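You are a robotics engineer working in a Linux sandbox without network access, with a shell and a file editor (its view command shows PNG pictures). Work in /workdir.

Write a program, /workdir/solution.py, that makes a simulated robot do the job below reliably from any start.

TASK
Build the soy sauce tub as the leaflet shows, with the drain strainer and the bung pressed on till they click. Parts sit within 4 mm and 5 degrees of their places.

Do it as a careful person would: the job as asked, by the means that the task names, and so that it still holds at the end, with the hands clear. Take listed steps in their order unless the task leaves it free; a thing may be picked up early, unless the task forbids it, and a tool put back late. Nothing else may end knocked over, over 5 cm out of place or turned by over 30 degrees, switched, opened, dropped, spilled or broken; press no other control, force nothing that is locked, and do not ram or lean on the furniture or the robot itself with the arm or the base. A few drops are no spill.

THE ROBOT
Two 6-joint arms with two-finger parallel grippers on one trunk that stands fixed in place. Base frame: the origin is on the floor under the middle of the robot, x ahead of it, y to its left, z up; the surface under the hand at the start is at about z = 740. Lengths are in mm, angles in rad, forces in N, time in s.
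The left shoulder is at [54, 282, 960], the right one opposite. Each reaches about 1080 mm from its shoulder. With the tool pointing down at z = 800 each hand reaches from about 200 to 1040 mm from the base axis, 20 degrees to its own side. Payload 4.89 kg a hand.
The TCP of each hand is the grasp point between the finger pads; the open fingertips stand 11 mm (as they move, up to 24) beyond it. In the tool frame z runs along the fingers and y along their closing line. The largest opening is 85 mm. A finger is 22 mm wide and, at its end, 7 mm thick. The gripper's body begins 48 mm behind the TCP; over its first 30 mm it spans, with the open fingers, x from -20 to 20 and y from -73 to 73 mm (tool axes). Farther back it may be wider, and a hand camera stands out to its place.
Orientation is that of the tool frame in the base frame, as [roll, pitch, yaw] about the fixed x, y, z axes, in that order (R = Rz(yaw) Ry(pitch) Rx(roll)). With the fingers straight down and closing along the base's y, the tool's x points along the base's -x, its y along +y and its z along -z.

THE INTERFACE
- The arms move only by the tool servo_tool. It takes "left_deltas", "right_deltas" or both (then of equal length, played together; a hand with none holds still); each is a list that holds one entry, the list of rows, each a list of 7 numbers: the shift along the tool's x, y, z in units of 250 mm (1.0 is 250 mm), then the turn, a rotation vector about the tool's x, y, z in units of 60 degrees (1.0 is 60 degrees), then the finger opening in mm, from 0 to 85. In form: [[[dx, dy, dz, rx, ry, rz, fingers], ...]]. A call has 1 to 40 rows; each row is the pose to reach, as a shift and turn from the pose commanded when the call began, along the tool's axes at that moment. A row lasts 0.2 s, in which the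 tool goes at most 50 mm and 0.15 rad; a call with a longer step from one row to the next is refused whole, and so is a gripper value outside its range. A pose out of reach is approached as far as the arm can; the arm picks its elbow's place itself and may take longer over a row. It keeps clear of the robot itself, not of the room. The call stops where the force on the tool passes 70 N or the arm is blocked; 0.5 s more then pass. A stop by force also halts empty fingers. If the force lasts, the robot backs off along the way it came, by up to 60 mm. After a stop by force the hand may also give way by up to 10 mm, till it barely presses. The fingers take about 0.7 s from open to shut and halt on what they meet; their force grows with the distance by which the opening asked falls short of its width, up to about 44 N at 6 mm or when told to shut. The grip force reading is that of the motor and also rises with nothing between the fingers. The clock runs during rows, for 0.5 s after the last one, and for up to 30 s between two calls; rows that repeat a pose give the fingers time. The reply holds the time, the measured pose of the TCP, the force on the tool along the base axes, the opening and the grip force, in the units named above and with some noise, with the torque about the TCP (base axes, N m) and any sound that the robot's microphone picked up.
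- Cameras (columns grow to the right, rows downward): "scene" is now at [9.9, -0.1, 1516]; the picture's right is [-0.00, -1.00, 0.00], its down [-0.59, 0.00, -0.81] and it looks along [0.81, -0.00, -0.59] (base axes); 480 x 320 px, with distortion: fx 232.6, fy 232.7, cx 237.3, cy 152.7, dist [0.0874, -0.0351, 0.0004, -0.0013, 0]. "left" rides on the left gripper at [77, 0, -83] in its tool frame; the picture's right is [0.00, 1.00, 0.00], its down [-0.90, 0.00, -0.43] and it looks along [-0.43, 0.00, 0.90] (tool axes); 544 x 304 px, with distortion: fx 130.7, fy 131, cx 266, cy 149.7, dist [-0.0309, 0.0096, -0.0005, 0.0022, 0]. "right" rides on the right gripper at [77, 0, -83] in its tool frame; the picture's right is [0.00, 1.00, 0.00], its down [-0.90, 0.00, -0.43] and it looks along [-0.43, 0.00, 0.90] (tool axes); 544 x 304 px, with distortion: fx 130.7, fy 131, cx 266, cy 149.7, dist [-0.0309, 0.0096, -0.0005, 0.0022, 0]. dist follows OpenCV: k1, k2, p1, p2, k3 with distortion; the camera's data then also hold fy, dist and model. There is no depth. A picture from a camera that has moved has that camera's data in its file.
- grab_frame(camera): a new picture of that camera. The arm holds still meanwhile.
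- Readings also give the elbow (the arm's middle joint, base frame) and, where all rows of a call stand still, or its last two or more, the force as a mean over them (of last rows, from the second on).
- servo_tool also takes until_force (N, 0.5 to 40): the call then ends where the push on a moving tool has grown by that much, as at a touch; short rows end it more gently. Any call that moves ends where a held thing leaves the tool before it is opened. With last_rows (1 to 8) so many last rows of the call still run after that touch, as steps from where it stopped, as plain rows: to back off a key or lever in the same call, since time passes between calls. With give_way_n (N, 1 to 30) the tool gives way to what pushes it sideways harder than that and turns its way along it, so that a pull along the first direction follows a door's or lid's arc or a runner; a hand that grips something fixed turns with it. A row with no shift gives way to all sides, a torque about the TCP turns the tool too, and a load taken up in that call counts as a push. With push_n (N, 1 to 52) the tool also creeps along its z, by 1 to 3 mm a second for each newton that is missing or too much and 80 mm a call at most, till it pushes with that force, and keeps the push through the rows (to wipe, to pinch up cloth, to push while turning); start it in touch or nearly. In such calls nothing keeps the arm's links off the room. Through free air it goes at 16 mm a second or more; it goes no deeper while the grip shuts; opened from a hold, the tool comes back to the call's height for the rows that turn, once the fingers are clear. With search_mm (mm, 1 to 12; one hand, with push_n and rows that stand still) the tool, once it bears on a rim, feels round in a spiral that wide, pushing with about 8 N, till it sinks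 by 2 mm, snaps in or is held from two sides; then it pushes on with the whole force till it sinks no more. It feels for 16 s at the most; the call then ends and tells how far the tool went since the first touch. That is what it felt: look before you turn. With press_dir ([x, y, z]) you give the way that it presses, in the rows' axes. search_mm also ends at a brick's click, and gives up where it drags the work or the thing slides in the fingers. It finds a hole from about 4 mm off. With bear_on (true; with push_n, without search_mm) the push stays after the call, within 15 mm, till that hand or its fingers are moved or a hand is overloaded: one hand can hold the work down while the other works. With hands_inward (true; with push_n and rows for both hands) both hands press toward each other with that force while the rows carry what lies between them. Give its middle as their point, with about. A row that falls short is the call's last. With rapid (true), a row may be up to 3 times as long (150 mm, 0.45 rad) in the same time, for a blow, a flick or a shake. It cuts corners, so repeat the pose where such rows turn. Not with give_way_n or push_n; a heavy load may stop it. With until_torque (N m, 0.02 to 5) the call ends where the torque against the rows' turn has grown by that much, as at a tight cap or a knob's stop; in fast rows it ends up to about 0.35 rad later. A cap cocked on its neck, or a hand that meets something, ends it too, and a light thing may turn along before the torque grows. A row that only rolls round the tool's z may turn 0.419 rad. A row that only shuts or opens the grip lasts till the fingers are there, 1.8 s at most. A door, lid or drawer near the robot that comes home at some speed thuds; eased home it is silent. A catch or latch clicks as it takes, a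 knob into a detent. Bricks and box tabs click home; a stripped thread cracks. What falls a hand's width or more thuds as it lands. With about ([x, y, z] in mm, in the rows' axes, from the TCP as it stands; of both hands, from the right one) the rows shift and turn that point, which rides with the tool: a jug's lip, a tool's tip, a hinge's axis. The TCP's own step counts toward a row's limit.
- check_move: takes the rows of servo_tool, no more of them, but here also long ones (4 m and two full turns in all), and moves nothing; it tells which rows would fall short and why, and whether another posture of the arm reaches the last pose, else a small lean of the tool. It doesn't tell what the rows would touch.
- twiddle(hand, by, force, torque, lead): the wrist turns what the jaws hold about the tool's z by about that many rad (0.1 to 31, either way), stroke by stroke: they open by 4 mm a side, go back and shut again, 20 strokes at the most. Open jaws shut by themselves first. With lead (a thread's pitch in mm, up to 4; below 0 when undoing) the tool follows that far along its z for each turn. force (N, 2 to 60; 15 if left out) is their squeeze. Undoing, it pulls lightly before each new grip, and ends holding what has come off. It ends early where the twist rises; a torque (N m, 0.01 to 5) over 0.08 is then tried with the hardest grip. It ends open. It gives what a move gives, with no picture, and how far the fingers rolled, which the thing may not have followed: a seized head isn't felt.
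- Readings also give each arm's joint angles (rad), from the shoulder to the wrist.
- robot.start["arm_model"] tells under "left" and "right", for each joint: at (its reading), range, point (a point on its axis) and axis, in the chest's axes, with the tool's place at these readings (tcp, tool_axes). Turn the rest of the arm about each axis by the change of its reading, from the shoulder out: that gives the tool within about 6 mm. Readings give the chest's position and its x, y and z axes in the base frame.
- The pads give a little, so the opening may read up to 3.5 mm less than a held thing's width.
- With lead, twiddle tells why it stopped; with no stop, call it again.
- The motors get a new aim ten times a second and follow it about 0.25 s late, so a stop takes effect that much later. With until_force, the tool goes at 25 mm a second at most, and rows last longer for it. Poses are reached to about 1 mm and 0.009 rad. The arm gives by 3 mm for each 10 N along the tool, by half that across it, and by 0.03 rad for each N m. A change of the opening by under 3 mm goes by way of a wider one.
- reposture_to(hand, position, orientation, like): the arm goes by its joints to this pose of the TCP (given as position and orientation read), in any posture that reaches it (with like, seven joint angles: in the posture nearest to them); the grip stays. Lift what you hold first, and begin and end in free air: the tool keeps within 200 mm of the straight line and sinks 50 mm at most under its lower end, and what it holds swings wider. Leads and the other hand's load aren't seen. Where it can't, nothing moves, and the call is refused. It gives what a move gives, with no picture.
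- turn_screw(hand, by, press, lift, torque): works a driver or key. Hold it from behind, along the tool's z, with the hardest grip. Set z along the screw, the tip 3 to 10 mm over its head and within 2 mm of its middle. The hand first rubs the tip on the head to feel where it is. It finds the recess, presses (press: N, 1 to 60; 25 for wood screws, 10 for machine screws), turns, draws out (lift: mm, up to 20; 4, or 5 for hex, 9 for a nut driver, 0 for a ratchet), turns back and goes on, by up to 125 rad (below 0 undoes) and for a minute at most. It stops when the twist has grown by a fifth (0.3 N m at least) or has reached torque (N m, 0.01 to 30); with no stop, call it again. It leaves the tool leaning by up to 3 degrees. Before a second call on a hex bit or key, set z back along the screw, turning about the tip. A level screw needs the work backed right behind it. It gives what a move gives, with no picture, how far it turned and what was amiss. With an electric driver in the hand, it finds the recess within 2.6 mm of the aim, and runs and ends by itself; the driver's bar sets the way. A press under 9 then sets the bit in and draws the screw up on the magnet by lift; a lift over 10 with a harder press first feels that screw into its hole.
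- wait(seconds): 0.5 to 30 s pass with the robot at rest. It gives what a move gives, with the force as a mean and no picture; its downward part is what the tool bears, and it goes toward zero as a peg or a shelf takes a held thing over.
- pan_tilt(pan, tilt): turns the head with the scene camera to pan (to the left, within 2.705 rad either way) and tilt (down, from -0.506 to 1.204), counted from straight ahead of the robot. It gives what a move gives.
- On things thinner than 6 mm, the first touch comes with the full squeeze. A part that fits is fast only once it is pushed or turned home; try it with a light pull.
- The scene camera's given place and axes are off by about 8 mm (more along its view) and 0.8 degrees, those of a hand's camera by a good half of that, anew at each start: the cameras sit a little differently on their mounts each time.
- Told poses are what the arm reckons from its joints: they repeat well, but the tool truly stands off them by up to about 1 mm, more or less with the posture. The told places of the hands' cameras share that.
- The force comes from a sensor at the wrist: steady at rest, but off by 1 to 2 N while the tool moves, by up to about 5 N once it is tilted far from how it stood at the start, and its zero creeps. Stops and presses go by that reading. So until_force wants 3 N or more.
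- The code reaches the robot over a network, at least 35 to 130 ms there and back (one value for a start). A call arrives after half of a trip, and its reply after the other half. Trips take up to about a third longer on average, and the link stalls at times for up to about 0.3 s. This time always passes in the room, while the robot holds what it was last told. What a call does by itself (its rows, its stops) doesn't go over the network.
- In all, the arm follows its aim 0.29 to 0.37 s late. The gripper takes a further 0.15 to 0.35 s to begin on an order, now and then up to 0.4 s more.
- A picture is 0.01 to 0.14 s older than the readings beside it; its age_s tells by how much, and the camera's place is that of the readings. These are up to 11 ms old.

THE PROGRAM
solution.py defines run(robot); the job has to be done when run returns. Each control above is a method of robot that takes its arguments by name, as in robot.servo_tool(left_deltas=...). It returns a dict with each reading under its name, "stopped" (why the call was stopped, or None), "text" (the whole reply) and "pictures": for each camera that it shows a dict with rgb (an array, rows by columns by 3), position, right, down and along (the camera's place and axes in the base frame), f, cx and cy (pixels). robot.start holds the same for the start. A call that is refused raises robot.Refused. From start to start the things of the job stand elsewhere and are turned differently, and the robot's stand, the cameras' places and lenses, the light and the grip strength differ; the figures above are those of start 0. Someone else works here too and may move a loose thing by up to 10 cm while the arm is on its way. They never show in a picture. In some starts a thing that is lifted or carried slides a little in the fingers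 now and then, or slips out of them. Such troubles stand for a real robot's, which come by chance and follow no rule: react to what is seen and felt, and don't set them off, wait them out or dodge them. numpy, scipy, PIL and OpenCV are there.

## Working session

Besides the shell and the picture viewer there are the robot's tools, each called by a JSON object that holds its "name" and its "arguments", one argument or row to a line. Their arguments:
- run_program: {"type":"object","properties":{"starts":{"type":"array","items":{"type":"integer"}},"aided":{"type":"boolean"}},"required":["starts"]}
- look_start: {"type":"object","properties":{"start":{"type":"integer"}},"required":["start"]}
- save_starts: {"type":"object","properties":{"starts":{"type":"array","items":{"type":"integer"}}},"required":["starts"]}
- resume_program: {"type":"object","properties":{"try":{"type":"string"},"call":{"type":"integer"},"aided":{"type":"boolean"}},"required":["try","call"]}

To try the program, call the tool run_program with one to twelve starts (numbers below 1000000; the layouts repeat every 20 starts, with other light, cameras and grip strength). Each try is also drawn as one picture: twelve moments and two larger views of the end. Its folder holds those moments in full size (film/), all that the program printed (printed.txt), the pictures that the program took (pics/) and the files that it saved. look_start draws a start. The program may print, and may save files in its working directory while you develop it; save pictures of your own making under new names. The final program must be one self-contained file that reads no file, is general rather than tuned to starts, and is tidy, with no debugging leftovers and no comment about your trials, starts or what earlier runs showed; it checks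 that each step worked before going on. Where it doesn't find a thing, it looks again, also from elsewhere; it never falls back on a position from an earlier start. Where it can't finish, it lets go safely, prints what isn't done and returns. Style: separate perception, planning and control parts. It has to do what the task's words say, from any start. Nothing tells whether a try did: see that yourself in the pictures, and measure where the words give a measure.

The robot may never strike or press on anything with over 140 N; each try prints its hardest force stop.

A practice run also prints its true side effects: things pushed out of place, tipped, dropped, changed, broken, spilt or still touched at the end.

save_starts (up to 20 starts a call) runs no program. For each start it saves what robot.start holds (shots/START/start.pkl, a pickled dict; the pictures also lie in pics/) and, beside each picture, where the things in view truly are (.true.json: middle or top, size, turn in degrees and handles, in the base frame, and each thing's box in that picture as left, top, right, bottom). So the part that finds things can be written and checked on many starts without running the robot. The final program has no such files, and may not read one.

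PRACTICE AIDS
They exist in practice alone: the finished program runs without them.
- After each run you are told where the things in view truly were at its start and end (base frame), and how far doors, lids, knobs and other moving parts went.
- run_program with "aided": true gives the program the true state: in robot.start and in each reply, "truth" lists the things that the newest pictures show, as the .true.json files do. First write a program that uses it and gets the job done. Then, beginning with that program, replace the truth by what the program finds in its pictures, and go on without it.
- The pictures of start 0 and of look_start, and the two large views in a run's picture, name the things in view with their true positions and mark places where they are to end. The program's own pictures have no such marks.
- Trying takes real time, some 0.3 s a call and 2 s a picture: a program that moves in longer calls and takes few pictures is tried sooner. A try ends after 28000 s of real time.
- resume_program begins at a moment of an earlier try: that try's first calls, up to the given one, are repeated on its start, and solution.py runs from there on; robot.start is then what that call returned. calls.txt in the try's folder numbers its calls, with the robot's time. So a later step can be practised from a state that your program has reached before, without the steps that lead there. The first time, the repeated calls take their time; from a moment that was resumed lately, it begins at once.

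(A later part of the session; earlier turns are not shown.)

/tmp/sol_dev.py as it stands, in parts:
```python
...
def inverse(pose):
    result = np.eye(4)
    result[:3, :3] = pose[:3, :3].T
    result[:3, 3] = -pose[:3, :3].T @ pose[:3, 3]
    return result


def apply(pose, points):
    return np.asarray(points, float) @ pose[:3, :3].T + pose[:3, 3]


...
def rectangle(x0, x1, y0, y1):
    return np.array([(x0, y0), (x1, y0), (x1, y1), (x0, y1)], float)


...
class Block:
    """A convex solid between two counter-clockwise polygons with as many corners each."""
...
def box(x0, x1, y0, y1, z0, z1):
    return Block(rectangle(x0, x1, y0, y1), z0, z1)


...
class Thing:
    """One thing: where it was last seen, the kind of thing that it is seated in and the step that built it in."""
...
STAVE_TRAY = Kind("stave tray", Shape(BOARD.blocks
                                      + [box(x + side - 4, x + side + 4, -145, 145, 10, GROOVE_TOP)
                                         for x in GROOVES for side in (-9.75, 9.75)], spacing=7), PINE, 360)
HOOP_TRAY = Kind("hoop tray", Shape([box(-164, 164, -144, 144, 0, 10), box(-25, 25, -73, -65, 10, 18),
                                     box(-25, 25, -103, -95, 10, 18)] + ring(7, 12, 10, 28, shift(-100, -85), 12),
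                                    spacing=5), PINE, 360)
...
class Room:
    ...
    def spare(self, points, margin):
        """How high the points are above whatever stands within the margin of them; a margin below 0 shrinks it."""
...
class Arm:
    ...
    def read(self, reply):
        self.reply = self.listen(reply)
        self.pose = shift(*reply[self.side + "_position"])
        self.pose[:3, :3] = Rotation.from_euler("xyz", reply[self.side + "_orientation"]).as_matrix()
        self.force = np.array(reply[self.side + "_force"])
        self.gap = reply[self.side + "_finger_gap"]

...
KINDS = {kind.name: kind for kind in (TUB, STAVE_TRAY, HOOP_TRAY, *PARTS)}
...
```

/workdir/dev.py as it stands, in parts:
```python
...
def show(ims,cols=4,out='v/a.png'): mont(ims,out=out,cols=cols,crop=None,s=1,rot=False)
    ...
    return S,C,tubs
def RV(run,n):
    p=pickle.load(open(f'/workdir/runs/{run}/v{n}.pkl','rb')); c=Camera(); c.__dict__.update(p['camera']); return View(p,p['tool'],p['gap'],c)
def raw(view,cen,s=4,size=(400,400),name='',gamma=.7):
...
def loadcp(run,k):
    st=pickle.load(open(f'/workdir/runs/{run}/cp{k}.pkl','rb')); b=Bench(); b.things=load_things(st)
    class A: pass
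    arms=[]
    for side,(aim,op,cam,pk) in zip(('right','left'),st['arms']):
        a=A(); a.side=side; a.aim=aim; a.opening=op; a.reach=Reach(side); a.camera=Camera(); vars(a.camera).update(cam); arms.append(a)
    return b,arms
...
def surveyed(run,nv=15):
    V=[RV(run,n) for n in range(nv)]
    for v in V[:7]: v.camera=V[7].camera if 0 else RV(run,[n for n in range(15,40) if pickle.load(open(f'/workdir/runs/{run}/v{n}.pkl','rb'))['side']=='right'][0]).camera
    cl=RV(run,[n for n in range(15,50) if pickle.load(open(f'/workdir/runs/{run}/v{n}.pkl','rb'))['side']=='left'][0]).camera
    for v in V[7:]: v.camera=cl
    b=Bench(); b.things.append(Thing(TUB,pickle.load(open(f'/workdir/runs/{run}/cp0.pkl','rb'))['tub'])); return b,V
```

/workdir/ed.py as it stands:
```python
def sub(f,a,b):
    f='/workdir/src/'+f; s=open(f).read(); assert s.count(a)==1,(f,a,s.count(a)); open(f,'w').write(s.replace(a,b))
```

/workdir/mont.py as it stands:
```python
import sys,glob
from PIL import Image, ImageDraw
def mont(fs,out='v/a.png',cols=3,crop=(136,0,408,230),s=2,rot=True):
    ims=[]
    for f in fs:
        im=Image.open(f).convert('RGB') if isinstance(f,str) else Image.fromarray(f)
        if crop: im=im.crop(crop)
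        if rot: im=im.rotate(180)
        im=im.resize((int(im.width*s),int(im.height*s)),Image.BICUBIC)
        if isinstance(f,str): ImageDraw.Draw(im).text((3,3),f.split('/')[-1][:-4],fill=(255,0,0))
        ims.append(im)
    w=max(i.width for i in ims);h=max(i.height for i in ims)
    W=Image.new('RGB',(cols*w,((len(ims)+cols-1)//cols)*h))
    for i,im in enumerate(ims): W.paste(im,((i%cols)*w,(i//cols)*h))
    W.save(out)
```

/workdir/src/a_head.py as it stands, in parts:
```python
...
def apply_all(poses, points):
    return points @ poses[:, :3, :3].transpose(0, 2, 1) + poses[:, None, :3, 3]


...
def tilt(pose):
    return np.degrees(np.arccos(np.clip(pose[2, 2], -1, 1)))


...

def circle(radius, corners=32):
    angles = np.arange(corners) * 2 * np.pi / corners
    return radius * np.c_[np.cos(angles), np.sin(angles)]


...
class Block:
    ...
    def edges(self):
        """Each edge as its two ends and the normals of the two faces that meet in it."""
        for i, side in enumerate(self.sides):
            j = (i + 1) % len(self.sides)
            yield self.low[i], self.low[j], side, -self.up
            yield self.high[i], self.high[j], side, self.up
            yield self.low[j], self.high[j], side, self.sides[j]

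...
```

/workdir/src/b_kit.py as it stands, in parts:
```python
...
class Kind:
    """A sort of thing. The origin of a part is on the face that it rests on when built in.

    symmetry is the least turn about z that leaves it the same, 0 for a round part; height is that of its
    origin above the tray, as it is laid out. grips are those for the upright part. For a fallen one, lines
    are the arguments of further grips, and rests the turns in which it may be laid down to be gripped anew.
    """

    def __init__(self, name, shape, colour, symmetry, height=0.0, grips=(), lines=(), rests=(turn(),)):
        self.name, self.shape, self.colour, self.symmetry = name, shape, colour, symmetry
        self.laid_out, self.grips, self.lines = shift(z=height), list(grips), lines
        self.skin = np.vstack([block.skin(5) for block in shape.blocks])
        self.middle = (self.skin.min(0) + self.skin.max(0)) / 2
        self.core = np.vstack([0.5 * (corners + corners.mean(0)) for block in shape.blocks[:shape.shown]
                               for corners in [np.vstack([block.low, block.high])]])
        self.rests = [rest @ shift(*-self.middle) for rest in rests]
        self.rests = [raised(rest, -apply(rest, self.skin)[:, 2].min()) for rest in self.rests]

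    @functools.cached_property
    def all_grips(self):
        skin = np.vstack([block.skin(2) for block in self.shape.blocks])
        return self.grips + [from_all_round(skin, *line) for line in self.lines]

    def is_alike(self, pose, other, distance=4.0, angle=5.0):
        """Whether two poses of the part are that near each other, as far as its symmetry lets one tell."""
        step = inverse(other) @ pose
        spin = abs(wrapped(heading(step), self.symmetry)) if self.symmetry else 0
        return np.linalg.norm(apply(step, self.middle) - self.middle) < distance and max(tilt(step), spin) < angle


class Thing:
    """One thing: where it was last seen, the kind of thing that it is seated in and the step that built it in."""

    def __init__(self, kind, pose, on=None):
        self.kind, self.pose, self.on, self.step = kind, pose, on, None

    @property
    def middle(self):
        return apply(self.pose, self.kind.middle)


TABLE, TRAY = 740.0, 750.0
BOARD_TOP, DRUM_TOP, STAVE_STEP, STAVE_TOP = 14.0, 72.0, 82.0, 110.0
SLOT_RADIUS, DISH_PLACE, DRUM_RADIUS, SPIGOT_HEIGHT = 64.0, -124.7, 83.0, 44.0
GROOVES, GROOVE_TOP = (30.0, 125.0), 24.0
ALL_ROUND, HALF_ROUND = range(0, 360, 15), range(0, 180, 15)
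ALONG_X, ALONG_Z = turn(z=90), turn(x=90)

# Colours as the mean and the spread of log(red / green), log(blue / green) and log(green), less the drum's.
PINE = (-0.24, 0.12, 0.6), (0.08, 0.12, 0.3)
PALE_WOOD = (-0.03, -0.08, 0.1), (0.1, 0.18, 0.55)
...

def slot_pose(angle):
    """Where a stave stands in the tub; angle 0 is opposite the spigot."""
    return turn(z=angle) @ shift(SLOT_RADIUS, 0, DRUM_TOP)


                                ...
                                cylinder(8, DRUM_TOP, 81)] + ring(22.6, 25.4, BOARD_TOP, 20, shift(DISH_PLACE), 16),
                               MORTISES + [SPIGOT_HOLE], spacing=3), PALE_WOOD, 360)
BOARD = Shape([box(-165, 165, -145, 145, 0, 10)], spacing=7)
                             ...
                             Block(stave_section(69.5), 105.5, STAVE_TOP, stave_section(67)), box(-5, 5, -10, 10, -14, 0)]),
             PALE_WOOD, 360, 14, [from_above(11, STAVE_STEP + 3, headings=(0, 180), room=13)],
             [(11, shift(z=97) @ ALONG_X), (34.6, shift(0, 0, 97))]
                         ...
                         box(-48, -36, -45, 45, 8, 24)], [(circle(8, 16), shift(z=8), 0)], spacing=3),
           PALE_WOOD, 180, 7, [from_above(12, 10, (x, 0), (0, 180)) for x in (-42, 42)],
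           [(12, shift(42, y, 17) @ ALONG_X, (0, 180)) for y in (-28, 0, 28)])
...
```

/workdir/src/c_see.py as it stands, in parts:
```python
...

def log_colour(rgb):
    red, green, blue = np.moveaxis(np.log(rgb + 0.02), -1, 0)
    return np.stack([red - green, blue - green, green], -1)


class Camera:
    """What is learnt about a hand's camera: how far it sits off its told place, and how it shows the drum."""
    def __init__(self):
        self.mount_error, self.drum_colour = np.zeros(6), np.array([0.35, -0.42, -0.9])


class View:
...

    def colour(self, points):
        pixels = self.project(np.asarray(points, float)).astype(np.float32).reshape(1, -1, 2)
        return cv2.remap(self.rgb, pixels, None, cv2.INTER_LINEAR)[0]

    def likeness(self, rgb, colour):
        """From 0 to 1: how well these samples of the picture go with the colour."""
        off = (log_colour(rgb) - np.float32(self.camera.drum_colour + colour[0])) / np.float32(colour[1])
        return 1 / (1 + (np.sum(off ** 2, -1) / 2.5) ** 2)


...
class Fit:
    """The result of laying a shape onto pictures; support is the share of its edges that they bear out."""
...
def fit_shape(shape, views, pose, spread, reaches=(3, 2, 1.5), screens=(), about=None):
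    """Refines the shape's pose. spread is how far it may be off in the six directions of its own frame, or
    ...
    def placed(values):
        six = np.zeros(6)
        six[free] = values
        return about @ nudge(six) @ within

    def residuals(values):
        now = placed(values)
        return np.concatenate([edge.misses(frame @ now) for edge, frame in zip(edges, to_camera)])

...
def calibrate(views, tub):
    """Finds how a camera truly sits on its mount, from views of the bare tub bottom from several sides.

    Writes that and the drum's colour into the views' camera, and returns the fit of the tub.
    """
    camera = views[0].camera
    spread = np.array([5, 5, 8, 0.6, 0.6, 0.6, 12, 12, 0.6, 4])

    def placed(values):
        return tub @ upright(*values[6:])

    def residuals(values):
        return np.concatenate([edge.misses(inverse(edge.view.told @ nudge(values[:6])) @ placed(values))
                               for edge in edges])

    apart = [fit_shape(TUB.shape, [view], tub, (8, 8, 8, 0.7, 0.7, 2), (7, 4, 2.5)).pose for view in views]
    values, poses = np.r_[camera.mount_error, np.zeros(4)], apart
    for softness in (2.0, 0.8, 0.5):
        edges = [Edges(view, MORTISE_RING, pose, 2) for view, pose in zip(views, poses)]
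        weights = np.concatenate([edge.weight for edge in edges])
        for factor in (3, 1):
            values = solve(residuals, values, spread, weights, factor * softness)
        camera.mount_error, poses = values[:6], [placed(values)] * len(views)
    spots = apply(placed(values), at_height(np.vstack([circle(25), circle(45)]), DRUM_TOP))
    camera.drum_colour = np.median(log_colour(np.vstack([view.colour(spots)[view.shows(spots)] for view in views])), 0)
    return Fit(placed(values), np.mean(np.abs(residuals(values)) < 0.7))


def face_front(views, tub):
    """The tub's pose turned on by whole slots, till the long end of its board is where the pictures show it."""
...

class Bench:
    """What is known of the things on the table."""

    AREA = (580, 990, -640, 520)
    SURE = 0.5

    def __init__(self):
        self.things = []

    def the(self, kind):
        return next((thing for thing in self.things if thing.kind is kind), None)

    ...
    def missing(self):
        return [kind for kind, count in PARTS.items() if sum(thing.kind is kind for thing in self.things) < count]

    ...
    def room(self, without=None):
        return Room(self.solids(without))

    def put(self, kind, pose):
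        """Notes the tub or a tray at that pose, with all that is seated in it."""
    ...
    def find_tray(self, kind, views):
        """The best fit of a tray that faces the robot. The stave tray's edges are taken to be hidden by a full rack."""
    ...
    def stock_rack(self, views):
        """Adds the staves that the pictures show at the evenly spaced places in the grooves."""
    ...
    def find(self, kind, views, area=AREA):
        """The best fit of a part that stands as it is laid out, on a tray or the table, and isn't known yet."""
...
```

View /workdir/v/a.png

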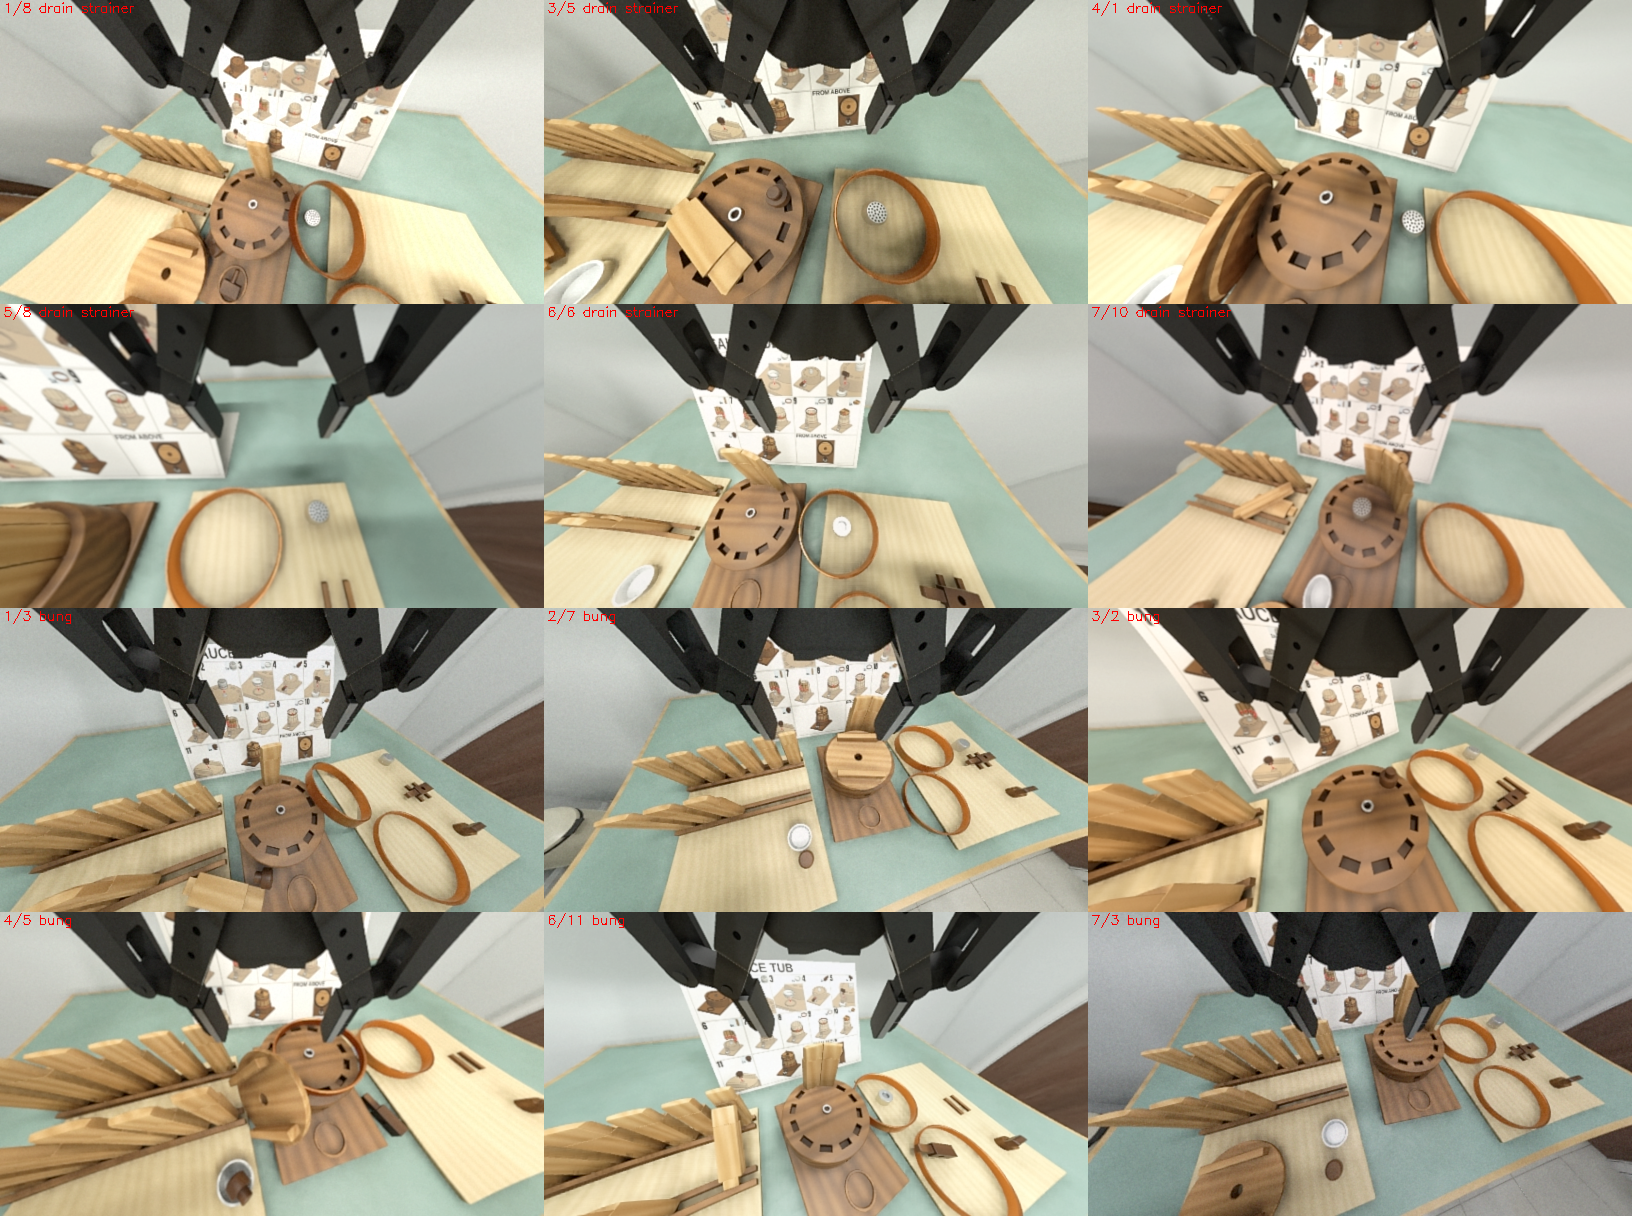

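```bash
cd /workdir; python3 - <<'EOF'
from ed import sub
sub('c_see.py','''    def colour(self, points):''','''    @functools.cached_property
    def rays(self):
        """For each pixel, the point at depth 1 that falls on it."""
        pixels = np.mgrid[:self.rgb.shape[0], :self.rgb.shape[1]][::-1].transpose(1, 2, 0)
        rays = np.dstack([(pixels - self.middle) / self.focal, np.ones(pixels.shape[:2])])
        for _ in range(5):
            rays[..., :2] += (pixels - self.pixels(rays)) / self.focal
        return rays.astype(np.float32)

    def render(self, groups):
        """For each pixel the depth of the nearest of the groups, each (blocks, pose), and its index; else -1."""
        depths, indices = np.full(self.rgb.shape[:2], 3000, np.float32), np.full(self.rgb.shape[:2], -1)
        for index, (blocks, pose) in enumerate(groups):
            step = inverse(self.pose) @ pose
            for block in blocks:
                corners = apply(step, np.vstack([block.low, block.high]))
                if corners[:, 2].max() < 5:
                    continue
                pixels = self.pixels(corners)
                low, high = np.maximum([pixels.min(0) - 12, pixels.max(0) + 12], 0).astype(int)
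                window = np.s_[low[1]:high[1], low[0]:high[0]] if corners[:, 2].min() > 40 else np.s_[:, :]
                normals = block.normals @ step[:3, :3].T
                rates = np.tensordot(normals.astype(np.float32), self.rays[window], (1, 2)) + np.float32(1e-9)
                cross = np.float32(block.offsets + normals @ step[:3, 3])[:, None, None] / rates
                enter, leave = np.where(rates < 0, cross, 0).max(0), np.where(rates > 0, cross, 3000).min(0)
                hit = (enter < leave) & (enter < depths[window])
                depths[window][hit], indices[window][hit] = enter[hit], index
        return depths, indices

    def colour(self, points):''')
EOF
cat > /tmp/col.py <<'EOF'
exec(open('/workdir/dev.py').read())
import re,collections
S=collections.defaultdict(list); EX=[]
def sample(v,things,tag):
    groups=[(v.gripper,v.tool),([box(585,1330,-660,540,700,740)],np.eye(4)),([Block(rectangle(975,1200,-230,190),740,1100)],np.eye(4))]; names=['grip','table','leaf']
    for t in things:
        B=t.kind.shape.blocks
        if t.kind in (STAVE_TRAY,HOOP_TRAY): groups+=[(B[:1],t.pose),(B[1:],t.pose)]; names+=['pine',t.kind.name+' x']
        else: groups.append((B,t.pose)); names.append(t.kind.name)
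    d,I=v.render(groups); L=log_colour(v.rgb)-v.camera.drum_colour
    lab=np.array([names.index(n) for n in names]+[-1])[I]
    for k in np.unique(lab):
        m=(cv2.erode((lab==k).astype(np.uint8),np.ones((3,3)))>0)&(d<380)
        if k>0 and k!=2 and m.sum()>12:
            P=L[m]; S[names[k],tag].append(P[np.random.randint(len(P),size=100)])
for st in (1,3,6,7,8,9,10,11):
    run=f'018_start{st}'; b,V=surveyed(run)
    for k in (STAVE_TRAY,HOOP_TRAY): b.put(k,b.find_tray(k,V).pose)
    b.stock_rack(V)
    for k in b.missing(): b.things.append(Thing(k,b.find(k,V).pose))
    pickle.dump(dict(things=[(t.kind.name,t.pose,t.on and t.on.name,None) for t in b.things]),open(f'/tmp/sv{st}.pkl','wb'))
    t0=time.time()
    for v in V: sample(v,b.things,'s')
    log=open(f'runs/{run}/log.txt').read()
    for name,n,sup in re.findall(r'== (.*?) (?:left|right).*\n  view (\d+).*\nbefore pick (\S+)',log):
        if float(sup)>.5 and 'stave' not in name:
            v=RV(run,int(n)); t=b.the(KINDS[name]); f=fit_shape(t.kind.shape,[v],t.pose,(3,3,.3,0,0,3))
            if f.support>.55: sample(v,[Thing(t.kind,f.pose),b.the(HOOP_TRAY),b.the(STAVE_TRAY)],'h')
pickle.dump(dict(S),open('/tmp/col.pkl','wb'))
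for k in sorted(S):
    A=np.array(S[k]); P=A.reshape(-1,3); m=np.median(P,0); q=np.percentile(P,[16,84],axis=0); M=np.median(A,1)
    print('%-18s'%k[0],k[1],'%3d'%len(A),m,'sd',(q[1]-q[0])/2,'between',M.std(0),'corr',np.corrcoef(P.T)[[0,0,1],[1,2,2]])
EOF
python3 /tmp/col.py
```

```text
broad hoop         h   4 [ 0.27 -0.46 -0.13] sd [0.1  0.25 0.17] between [0.02 0.07 0.07] corr [-0.95 -0.46  0.46]
broad hoop         s 112 [ 0.28 -0.54 -0.22] sd [0.1  0.22 0.18] between [0.06 0.11 0.14] corr [-0.93 -0.45  0.45]
bung               h   4 [-0.01  0.05 -0.33] sd [0.05 0.12 0.37] between [0.02 0.04 0.07] corr [-0.68 -0.73  0.81]
bung               s  50 [ 0.01  0.03 -0.29] sd [0.08 0.16 0.38] between [0.05 0.1  0.29] corr [-0.75 -0.76  0.77]
drain strainer     h   6 [-0.3   0.27  0.09] sd [0.06 0.11 0.22] between [0.01 0.02 0.1 ] corr [-0.9   0.27 -0.06]
drain strainer     s  62 [-0.28  0.28  0.41] sd [0.06 0.11 0.11] between [0.03 0.06 0.08] corr [-0.94 -0.    0.03]
drip dish          h   8 [-0.33  0.39  0.51] sd [0.01 0.02 0.21] between [0.01 0.01 0.08] corr [-0.36 -0.14  0.52]
drip dish          s  77 [-0.33  0.39  0.69] sd [0.01 0.03 0.2 ] between [0.02 0.04 0.15] corr [-0.85 -0.42  0.58]
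hoop tray x        h  32 [ 0.02 -0.06 -0.4 ] sd [0.11 0.19 0.51] between [0.06 0.13 0.33] corr [-0.79 -0.66  0.42]
hoop tray x        s  49 [ 0.05 -0.18 -0.57] sd [0.1  0.21 0.32] between [0.06 0.13 0.14] corr [-0.81 -0.8   0.77]
lid                h   4 [-0.02 -0.02  0.02] sd [0.04 0.09 0.37] between [0.01 0.02 0.17] corr [-0.79 -0.82  0.82]
lid                s  55 [-0.02 -0.05  0.14] sd [0.05 0.09 0.36] between [0.03 0.05 0.28] corr [-0.87 -0.72  0.68]
narrow hoop        h   6 [ 0.29 -0.5  -0.26] sd [0.12 0.26 0.25] between [0.02 0.04 0.09] corr [-0.95 -0.84  0.81]
narrow hoop        s  97 [ 0.26 -0.47 -0.24] sd [0.1  0.24 0.26] between [0.06 0.14 0.21] corr [-0.92 -0.69  0.59]
pine               h  48 [-0.23  0.15  0.61] sd [0.03 0.05 0.27] between [0.03 0.04 0.14] corr [-0.96 -0.79  0.76]
pine               s 120 [-0.22  0.15  0.59] sd [0.02 0.04 0.19] between [0.01 0.02 0.12] corr [-0.61 -0.49  0.74]
spigot             h   8 [-0.09  0.22 -0.48] sd [0.07 0.09 0.34] between [0.01 0.01 0.07] corr [-0.54 -0.62  0.09]
spigot             s  49 [ 0.    0.06 -0.42] sd [0.08 0.14 0.3 ] between [0.04 0.06 0.12] corr [-0.82 -0.79  0.74]
spigot key         h   8 [ 0.03 -0.04 -0.83] sd [0.11 0.2  0.3 ] between [0.02 0.03 0.1 ] corr [-0.81 -0.77  0.66]
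spigot key         s  28 [-0.01  0.08 -0.47] sd [0.11 0.2  0.3 ] between [0.07 0.14 0.22] corr [-0.9  -0.89  0.88]
stave              s 113 [-0.03 -0.11  0.08] sd [0.05 0.09 0.27] between [0.02 0.04 0.19] corr [-0.86 -0.85  0.78]
stave tray x       h  26 [ 0.03 -0.12 -0.32] sd [0.08 0.18 0.51] between [0.05 0.11 0.35] corr [-0.69 -0.83  0.71]
stave tray x       s 113 [ 0.01 -0.06 -0.28] sd [0.06 0.15 0.32] between [0.03 0.08 0.17] corr [-0.69 -0.77  0.65]
table              h  48 [-0.48  0.32  0.45] sd [0.15 0.09 0.26] between [0.02 0.01 0.11] corr [-0.93 -0.66  0.68]
table              s 120 [-0.48  0.32  0.45] sd [0.02 0.02 0.17] between [0.01 0.01 0.12] corr [-0.61  0.04  0.32]
tub bottom         s 120 [-0.01  0.02 -0.04] sd [0.04 0.09 0.35] between [0.03 0.06 0.19] corr [-0.71 -0.69  0.56]
```

```bash
cd /workdir; cat > /tmp/col2.py <<'EOF'
import pickle,numpy as np
np.set_printoptions(precision=3,suppress=True,linewidth=170)
S=pickle.load(open('/tmp/col.pkl','rb')); T=np.array([[1,.5,0],[0,1,-.25],[0,0,1]])
for k in sorted({k[0] for k in S}):
    P=np.concatenate([np.array(S[k,t]).reshape(-1,3)[np.random.randint(100*len(S[k,t]),size=n)] for t,n in (('s',3000),('h',1500)) if (k,t) in S and not (k=='table' and t=='h')])@T.T
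    q=np.percentile(P,[5,50,95],axis=0); print('%-16s'%k,(q[0]+q[2]+2*q[1])/4,(q[2]-q[0])/3.3,np.corrcoef(P.T)[[0,0,1],[1,2,2]])
EOF
python3 /tmp/col2.py
```

```text
broad hoop       [ 0.011 -0.432 -0.198] [0.037 0.174 0.202] [0.394 0.13  0.23 ]
bung             [ 0.007  0.098 -0.417] [0.05  0.091 0.395] [0.576 0.188 0.197]
drain strainer   [-0.148  0.19   0.28 ] [0.02  0.104 0.23 ] [-0.157  0.449 -0.5  ]
drip dish        [-0.132  0.246  0.542] [0.015 0.057 0.25 ] [-0.148  0.357 -0.689]
hoop tray x      [-0.03  -0.005 -0.534] [0.056 0.155 0.382] [ 0.607 -0.113  0.164]
lid              [-0.046 -0.077 -0.014] [0.031 0.071 0.376] [ 0.367 -0.196 -0.173]
narrow hoop      [ 0.02  -0.386 -0.255] [0.04  0.177 0.274] [ 0.351 -0.158  0.427]
pine             [-0.142  0.012  0.494] [0.023 0.039 0.254] [-0.43  -0.411  0.023]
spigot           [ 0.016  0.2   -0.529] [0.047 0.125 0.345] [ 0.48  -0.381 -0.204]
spigot key       [ 0.008  0.172 -0.589] [0.054 0.123 0.278] [ 0.13  -0.266  0.427]
stave            [-0.088 -0.136  0.011] [0.026 0.061 0.309] [ 0.543 -0.123  0.186]
stave tray x     [-0.036 -0.03  -0.355] [0.051 0.124 0.412] [ 0.689 -0.106  0.151]
table            [-0.316  0.219  0.408] [0.031 0.043 0.175] [-0.376  0.124 -0.74 ]
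tub bottom       [-0.     0.048 -0.216] [0.026 0.097 0.384] [ 0.456 -0.375 -0.267]
```

```bash
cd /workdir; python3 - <<'EOF'
import pickle,glob,numpy as np
T=np.array([[1,.5,0],[0,1,-.25],[0,0,1]])
D=np.array([a[2]['drum_colour'] for f in glob.glob('runs/01[89]_start*/cp0.pkl') for a in pickle.load(open(f,'rb'))['arms']])@T.T
print(D.mean(0),D.std(0),D.min(0),D.max(0))
from ed import sub
s=open('src/c_see.py').read()
a=s.index('    @functools.cached_property\n    def rays'); b=s.index('    def colour(self, points):')
s=s[:a]+s[b:]
open('src/c_see.py','w').write(s)
sub('c_see.py','''def log_colour(rgb):
    red, green, blue = np.moveaxis(np.log(rgb + 0.02), -1, 0)
    return np.stack([red - green, blue - green, green], -1)
''','''def log_colour(rgb):
    """Tint, coolness and lightness; the first two change little with the shading."""
    return np.log(rgb + 0.02) @ np.float32([[1, 0, 0], [-1.5, -1.25, 1], [0.5, 1, 0]])
''')
sub('c_see.py','''        self.mount_error, self.drum_colour = np.zeros(6), np.array([0.35, -0.42, -0.9])
''','''        self.mount_error = np.zeros(6)
        self.drum_colour, self.colour_doubt = np.array([0.14, -0.2, -0.9]), np.array([0.05, 0.1, 0.2])
''')
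sub('c_see.py','''        off = (log_colour(rgb) - np.float32(self.camera.drum_colour + colour[0])) / np.float32(colour[1])
        return 1 / (1 + (np.sum(off ** 2, -1) / 2.5) ** 2)
''','''        off = log_colour(rgb) - np.float32(self.camera.drum_colour + colour[0])
        return 1 / (1 + (off ** 2 @ np.float32(np.hypot(colour[1], self.camera.colour_doubt) ** -2) / 6) ** 2)
''')
sub('c_see.py','''    return Fit(placed(values), np.mean(np.abs(residuals(values)) < 0.7))


def face''','''    camera.colour_doubt = np.zeros(3)
    return Fit(placed(values), np.mean(np.abs(residuals(values)) < 0.7))


def face''')
s=open('src/b_kit.py').read()
a=s.index('# Colours as'); b=s.index('def slot_pose')
s=s[:a]+'''# Colours as the mean and the spread of tint, coolness and lightness, counted from those of the drum's top.
TEAL = (-0.316, 0.22, 0.41), (0.035, 0.05, 0.25)
PINE = (-0.142, 0.01, 0.5), (0.025, 0.05, 0.3)
YELLOW_WOOD = (-0.088, -0.135, 0.02), (0.028, 0.07, 0.36)
ORANGE_WOOD = (-0.046, -0.075, 0.0), (0.034, 0.08, 0.42)
RED_WOOD = (0.0, 0.04, -0.15), (0.028, 0.1, 0.42)
DARK_WOOD = (0.005, 0.11, -0.52), (0.05, 0.14, 0.4)
STEEL = (-0.145, 0.2, 0.35), (0.025, 0.11, 0.32)
CHINA = (-0.132, 0.245, 0.55), (0.02, 0.06, 0.3)
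COPPER = (0.01, -0.38, -0.2), (0.045, 0.2, 0.34)


'''+s[b:]
s=s.replace("spacing=3), PALE_WOOD, 360)","spacing=3), RED_WOOD, 360)").replace("PALE_WOOD, 360, 14","YELLOW_WOOD, 360, 14").replace("PALE_WOOD, 180, 7","ORANGE_WOOD, 180, 7")
open('src/b_kit.py','w').write(s)

sub('c_see.py','''class Bench:''','''class Clues:
    """What one picture shows of a missing part, beyond what the known things account for.

    Its layers are pictures without distortion: the depth of the known things, the odds that a pixel shows the
    part and not them, and the edges, as complex numbers with twice the edge's direction as their angle.
    """

    def __init__(self, view, colour, things):
        self.size = np.array(view.rgb.shape[1::-1])
        pixels = np.dstack(np.meshgrid(*map(np.arange, self.size)))
        self.rays = np.dstack([(pixels - view.middle) / view.focal, np.ones(self.size[::-1])]).astype(np.float32)
        self.to_camera, self.eye = inverse(view.pose), view.pose[:3, 3]
        self.lens = np.c_[np.diag(view.focal), view.middle + 0.5].astype(np.float32)
        rgb = cv2.remap(view.rgb, view.pixels(self.rays).astype(np.float32), None, cv2.INTER_LINEAR, borderValue=np.nan)
        self.depths = np.where(np.isnan(rgb[..., 0]), 0, 3000).astype(np.float32)
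        rgb = np.nan_to_num(rgb)
        for block in view.gripper:
            self.depths[self._draw(block, view.tool)] = 0
        colours, indices = [TEAL], np.zeros(self.depths.shape, np.uint8)
        for thing in things:
            for count, block in enumerate(thing.kind.shape.blocks):
                shade = DARK_WOOD if thing.kind.colour is PINE and count else thing.kind.colour
                colours += [shade] * (shade not in colours)
                indices[self._draw(block, thing.pose)] = colours.index(shade)
        known = np.max([view.likeness(rgb, shade) * cv2.dilate(np.uint8(indices == index), np.ones((5, 5)))
                        for index, shade in enumerate(colours)], 0)
        self.odds = cv2.GaussianBlur(np.log((0.1 + view.likeness(rgb, colour)) / (0.1 + np.maximum(known, 0.2))), None, 0.7)
        slope = (cv2.Sobel(rgb, -1, 1, 0) + 1j * cv2.Sobel(rgb, -1, 0, 1)) / 8 / (rgb + 0.15)
        self.edges = ndimage.gaussian_filter(-np.sum(slope ** 2, -1) / (np.sum(np.abs(slope) ** 2, -1) + 0.06 ** 2), 0.8)

    def _draw(self, block, pose):
        """Puts the block into the depths; gives the pixels where it is in front."""
        step, front = self.to_camera @ pose, np.zeros(self.depths.shape, bool)
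        corners = apply(step, np.vstack([block.low, block.high]))
        pixels = (corners / np.maximum(corners[:, 2:], 1e-3)) @ self.lens.T
        low, high = np.clip([pixels.min(0), pixels.max(0) + 1], 0, self.size).astype(int)
        window = np.s_[low[1]:high[1], low[0]:high[0]]
        normals = block.normals @ step[:3, :3].T
        rates = np.tensordot(np.float32(normals), self.rays[window], (1, 2)) + np.float32(1e-9)
        cross = np.float32(block.offsets + normals @ step[:3, 3])[:, None, None] / rates
        enter, leave = np.where(rates < 0, cross, 0).max(0), np.where(rates > 0, cross, 3000).min(0)
        front[window] = (enter < leave) & (enter < self.depths[window])
        self.depths[window] = np.where(front[window], enter, self.depths[window])
        return front

    def locate(self, points):
        """For points in the camera's frame: their pixels, as complex numbers and as an index, and which show."""
        depth = np.maximum(points[..., 2], 1)
        x, y = (points[..., k] / depth * self.lens[k, k] + self.lens[k, 2] for k in (0, 1))
        column, row = np.clip(x, 0, self.size[0] - 1), np.clip(y, 0, self.size[1] - 1)
        index = row.astype(np.int32) * int(self.size[0]) + column.astype(np.int32)
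        return x + 1j * y, index, (column == x) & (row == y) & (depth > 20) & (depth < self.depths.take(index) + 3)

    def colour_odds(self, poses, points):
        """The odds at the points of a body in each of the poses, 0 where they don't show, and which show."""
        _, index, seen = self.locate(apply_all(np.float32(self.to_camera @ poses), np.float32(points)))
        return self.odds.take(index) * seen, seen

    def edge_match(self, poses, shape, chosen):
        """For each of the poses: how well the chosen edge points of the shape lie on edges, and how many show."""
        steps, points = np.float32(self.to_camera @ poses), np.float32(shape.points[chosen])
        pixels, index, seen = self.locate(apply_all(steps, points))
        along = self.locate(apply_all(steps, points + np.float32(shape.tangents[chosen])))[0] - pixels
        eyes = -np.einsum("nij,ni->nj", steps[:, :3, :3], steps[:, :3, 3])
        seen &= np.any([eyes @ normals.T > np.sum(normals * points, 1)
                        for normals in (shape.first[chosen], shape.second[chosen])], 0)
        match = (self.edges.take(index) * np.conj(along) ** 2).real / (np.abs(along) ** 2 + 1e-3)
        return np.sum(match * seen, 1), np.sum(seen, 1)


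def guess_poses(kind, clues, room, area, count):
    """Likely poses of a part that may lie in any way within the area, as (score, pose), best first.

    Poses are drawn at random where the colour points to the part, and climb from there to better ones.
    """
    random, shape = np.random.default_rng(0), kind.shape
    body, skin = scattered(kind.core, 20), scattered(kind.skin, 60)
    sharp = np.flatnonzero(~shape.smooth)
    chosen = random.choice(sharp, min(len(sharp), 90), replace=False)

    def colour_odds(poses, points):
        odds, seen = np.sum([clue.colour_odds(poses, points) for clue in clues], 0)
        return (odds - 0.3) / (seen + 1)

    def lift(poses):
        return room.spare(apply_all(poses, skin), -2).min(1)

    def score(poses):
        match, seen = np.sum([clue.edge_match(poses, shape, chosen) for clue in clues], 0)
        gap = lift(poses)
        return (colour_odds(poses, body).mean(1) + 2 * match / (seen + 30)
                - np.clip(np.maximum(gap - 5, -3 - gap) / 40, 0, 1))

    def settled(poses, share):
        some = random.random(len(poses)) < share
        poses[some, 2, 3] -= lift(poses[some])
        return poses

    spots = np.mgrid[area[0]:area[1]:4, area[2]:area[3]:4, :1].reshape(3, -1).T.astype(float)
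    spots[:, 2] = -room.spare(spots, -2)
    spots = np.vstack([spots + (0, 0, height) for height in (5, 14, 28, 50, 80) if height < shape.radius + 15])
    weights = np.exp(5 * colour_odds(np.eye(4)[None], spots)[0])
    total = 30000
    turns = Rotation.concatenate([
        Rotation.random(total // 3, random),
        Rotation.from_rotvec(random.normal(0, (0.1, 0.1, 10), (total // 3, 3)) * (0, 0, 1))
        * Rotation.create_group("O")[random.integers(24, size=total // 3)],
        Rotation.from_rotvec(random.normal(0, (0.25, 0.25, 0), (total // 3, 3)))
        * Rotation.from_rotvec(random.normal(0, (0, 0, 10), (total // 3, 3)))
        * Rotation.create_group("O")[random.integers(24, size=total // 3)]])
    poses = np.tile(np.eye(4), (total, 1, 1))
    poses[:, :3, :3] = turns.as_matrix()
    poses[:, :3, 3] = (random.choice(spots, total, p=weights / weights.sum())
                       - turns.apply(random.choice(body, total)))
    poses = settled(poses, 0.8)
    poses = poses[np.argsort(-colour_odds(poses, body).mean(1))[:3000]]
    scores = score(poses)
    for keep, step in zip((1500, 1000, 600, 400, 250, 150, 100, 80, 60), (8, 8, 6, 5, 4, 3, 2, 1.5, 1)):
        order = np.argsort(-scores)[:keep]
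        poses, scores = poses[order], scores[order]
        for _ in range(max(4, 2000 // keep)):
            sizes = step * random.normal(0, 1, (keep, 6)) * (random.random((keep, 6)) < 0.5)
            turns = Rotation.from_rotvec(sizes[:, 3:] / np.linalg.norm(skin - kind.middle, axis=1).max()).as_matrix()
            moved = poses.copy()
            moved[:, :3, :3] = turns @ poses[:, :3, :3]
            moved[:, :3, 3] += sizes[:, :3] + (poses - moved)[:, :3, :3] @ kind.middle
            moved = settled(moved, 0.4)
            tried = score(moved)
            poses[tried > scores], scores = moved[tried > scores], np.maximum(scores, tried)
    best = []
    for index in np.argsort(-scores):
        if not any(kind.is_alike(poses[index], pose, 6, 20) for _, pose in best):
            best.append((scores[index], poses[index]))
    return best[:count]


class Bench:''')
sub('a_head.py','''def circle(radius''','''def scattered(points, count):
    """So many of the points, far from each other."""
    chosen, distances = [], np.linalg.norm(points - points.mean(0), axis=1)
    for _ in range(count):
        chosen.append(points[distances.argmax()])
        distances = np.minimum(distances if len(chosen) > 1 else np.inf, np.linalg.norm(points - chosen[-1], axis=1))
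    return np.array(chosen)


def circle(radius''')
s=open('dev.py').read()
s=s.replace('''def RV(run,n):
    p=pickle.load(open(f'/workdir/runs/{run}/v{n}.pkl','rb')); c=Camera(); c.__dict__.update(p['camera']); return''','''def camof(d):
    c=Camera(); c.__dict__.update(d)
    if 'colour_doubt' not in d: c.drum_colour=np.array([[1,.5,0],[0,1,-.25],[0,0,1]])@c.drum_colour; c.colour_doubt=np.zeros(3)
    return c
def RV(run,n):
    p=pickle.load(open(f'/workdir/runs/{run}/v{n}.pkl','rb')); c=camof(p['camera']); return''').replace("a.camera=Camera(); vars(a.camera).update(cam);","a.camera=camof(cam);")
open('dev.py','w').write(s)
EOF
cat > /tmp/h1.py <<'EOF'
exec(open('/workdir/dev.py').read())
def case(st,n):
    run=f'019_start{st}'; d=pickle.load(open(f'runs/{run}/d{n}.pkl','rb')); b,_=loadcp(run,d['cp'])
    W=[RV(run,k) for k in range(d['first'],d['close']-1)]; C=[RV(run,k) for k in range(d['close'],d['end'])]
    return d,b,W,C
if __name__=='__main__':
  ims=[]
  for st,n in ((3,3),(1,2),(2,7),(4,1)):
    d,b,W,C=case(st,n); kind=KINDS[d['kind']]; t=time.time()
    cl=[Clues(v,kind.colour,b.things) for v in W]; t1=time.time()
    x,y=d['at'][:2]; G=guess_poses(kind,cl,b.room(),(x-200,x+200,y-200,y+200),5)
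    print(st,n,kind.name,'%.1f %.1f'%(t1-t,time.time()-t1),[(round(s,2),apply(p,kind.middle).round(),round(tilt(p))) for s,p in G[:3]],[t['centre'] for t in d['strays']])
    c=cl[0]; ims+=[np.uint8(255*W[0].rgb[::-1,::-1]),np.uint8(np.clip(128+np.dstack([c.odds]*3)*100,0,255)*(c.depths>0)[...,None])[::-1,::-1],np.uint8(np.clip(np.dstack([c.edges.real*.5+.5,c.edges.imag*.5+.5,abs(c.edges)])*255,0,255))[::-1,::-1]]
  show(ims,3)
EOF
python3 /tmp/h1.py
```

```text
[ 0.11674624 -0.20036878 -0.89497249] [0.02646202 0.04961008 0.07717669] [ 0.06382613 -0.27474187 -1.04503703] [ 0.18493681 -0.09325594 -0.71703535]
3 3 stave 0.3 1.0 [(np.float64(1.26), array([813., -38., 822.]), 89), (np.float64(1.03), array([813., -37., 822.]), 87), (np.float64(1.01), array([815., -38., 819.]), 92)] [[888.0, 25.0, 869.0], [814.0, -38.0, 820.0]]
1 2 stave 0.3 1.0 [(np.float64(1.66), array([769.,  94., 768.]), 94), (np.float64(1.56), array([770.,  94., 767.]), 93), (np.float64(1.5), array([771.,  95., 767.]), 94)] [[769.0, 95.0, 767.0]]
2 7 bung 0.3 1.0 [(np.float64(2.14), array([699., 129., 766.]), 1)] []
4 1 drain strainer 0.3 0.9 [(np.float64(1.88), array([ 879., -150.,  754.]), 2), (np.float64(1.78), array([ 883., -153.,  760.]), 34), (np.float64(1.63), array([ 884., -154.,  758.]), 155)] []
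```

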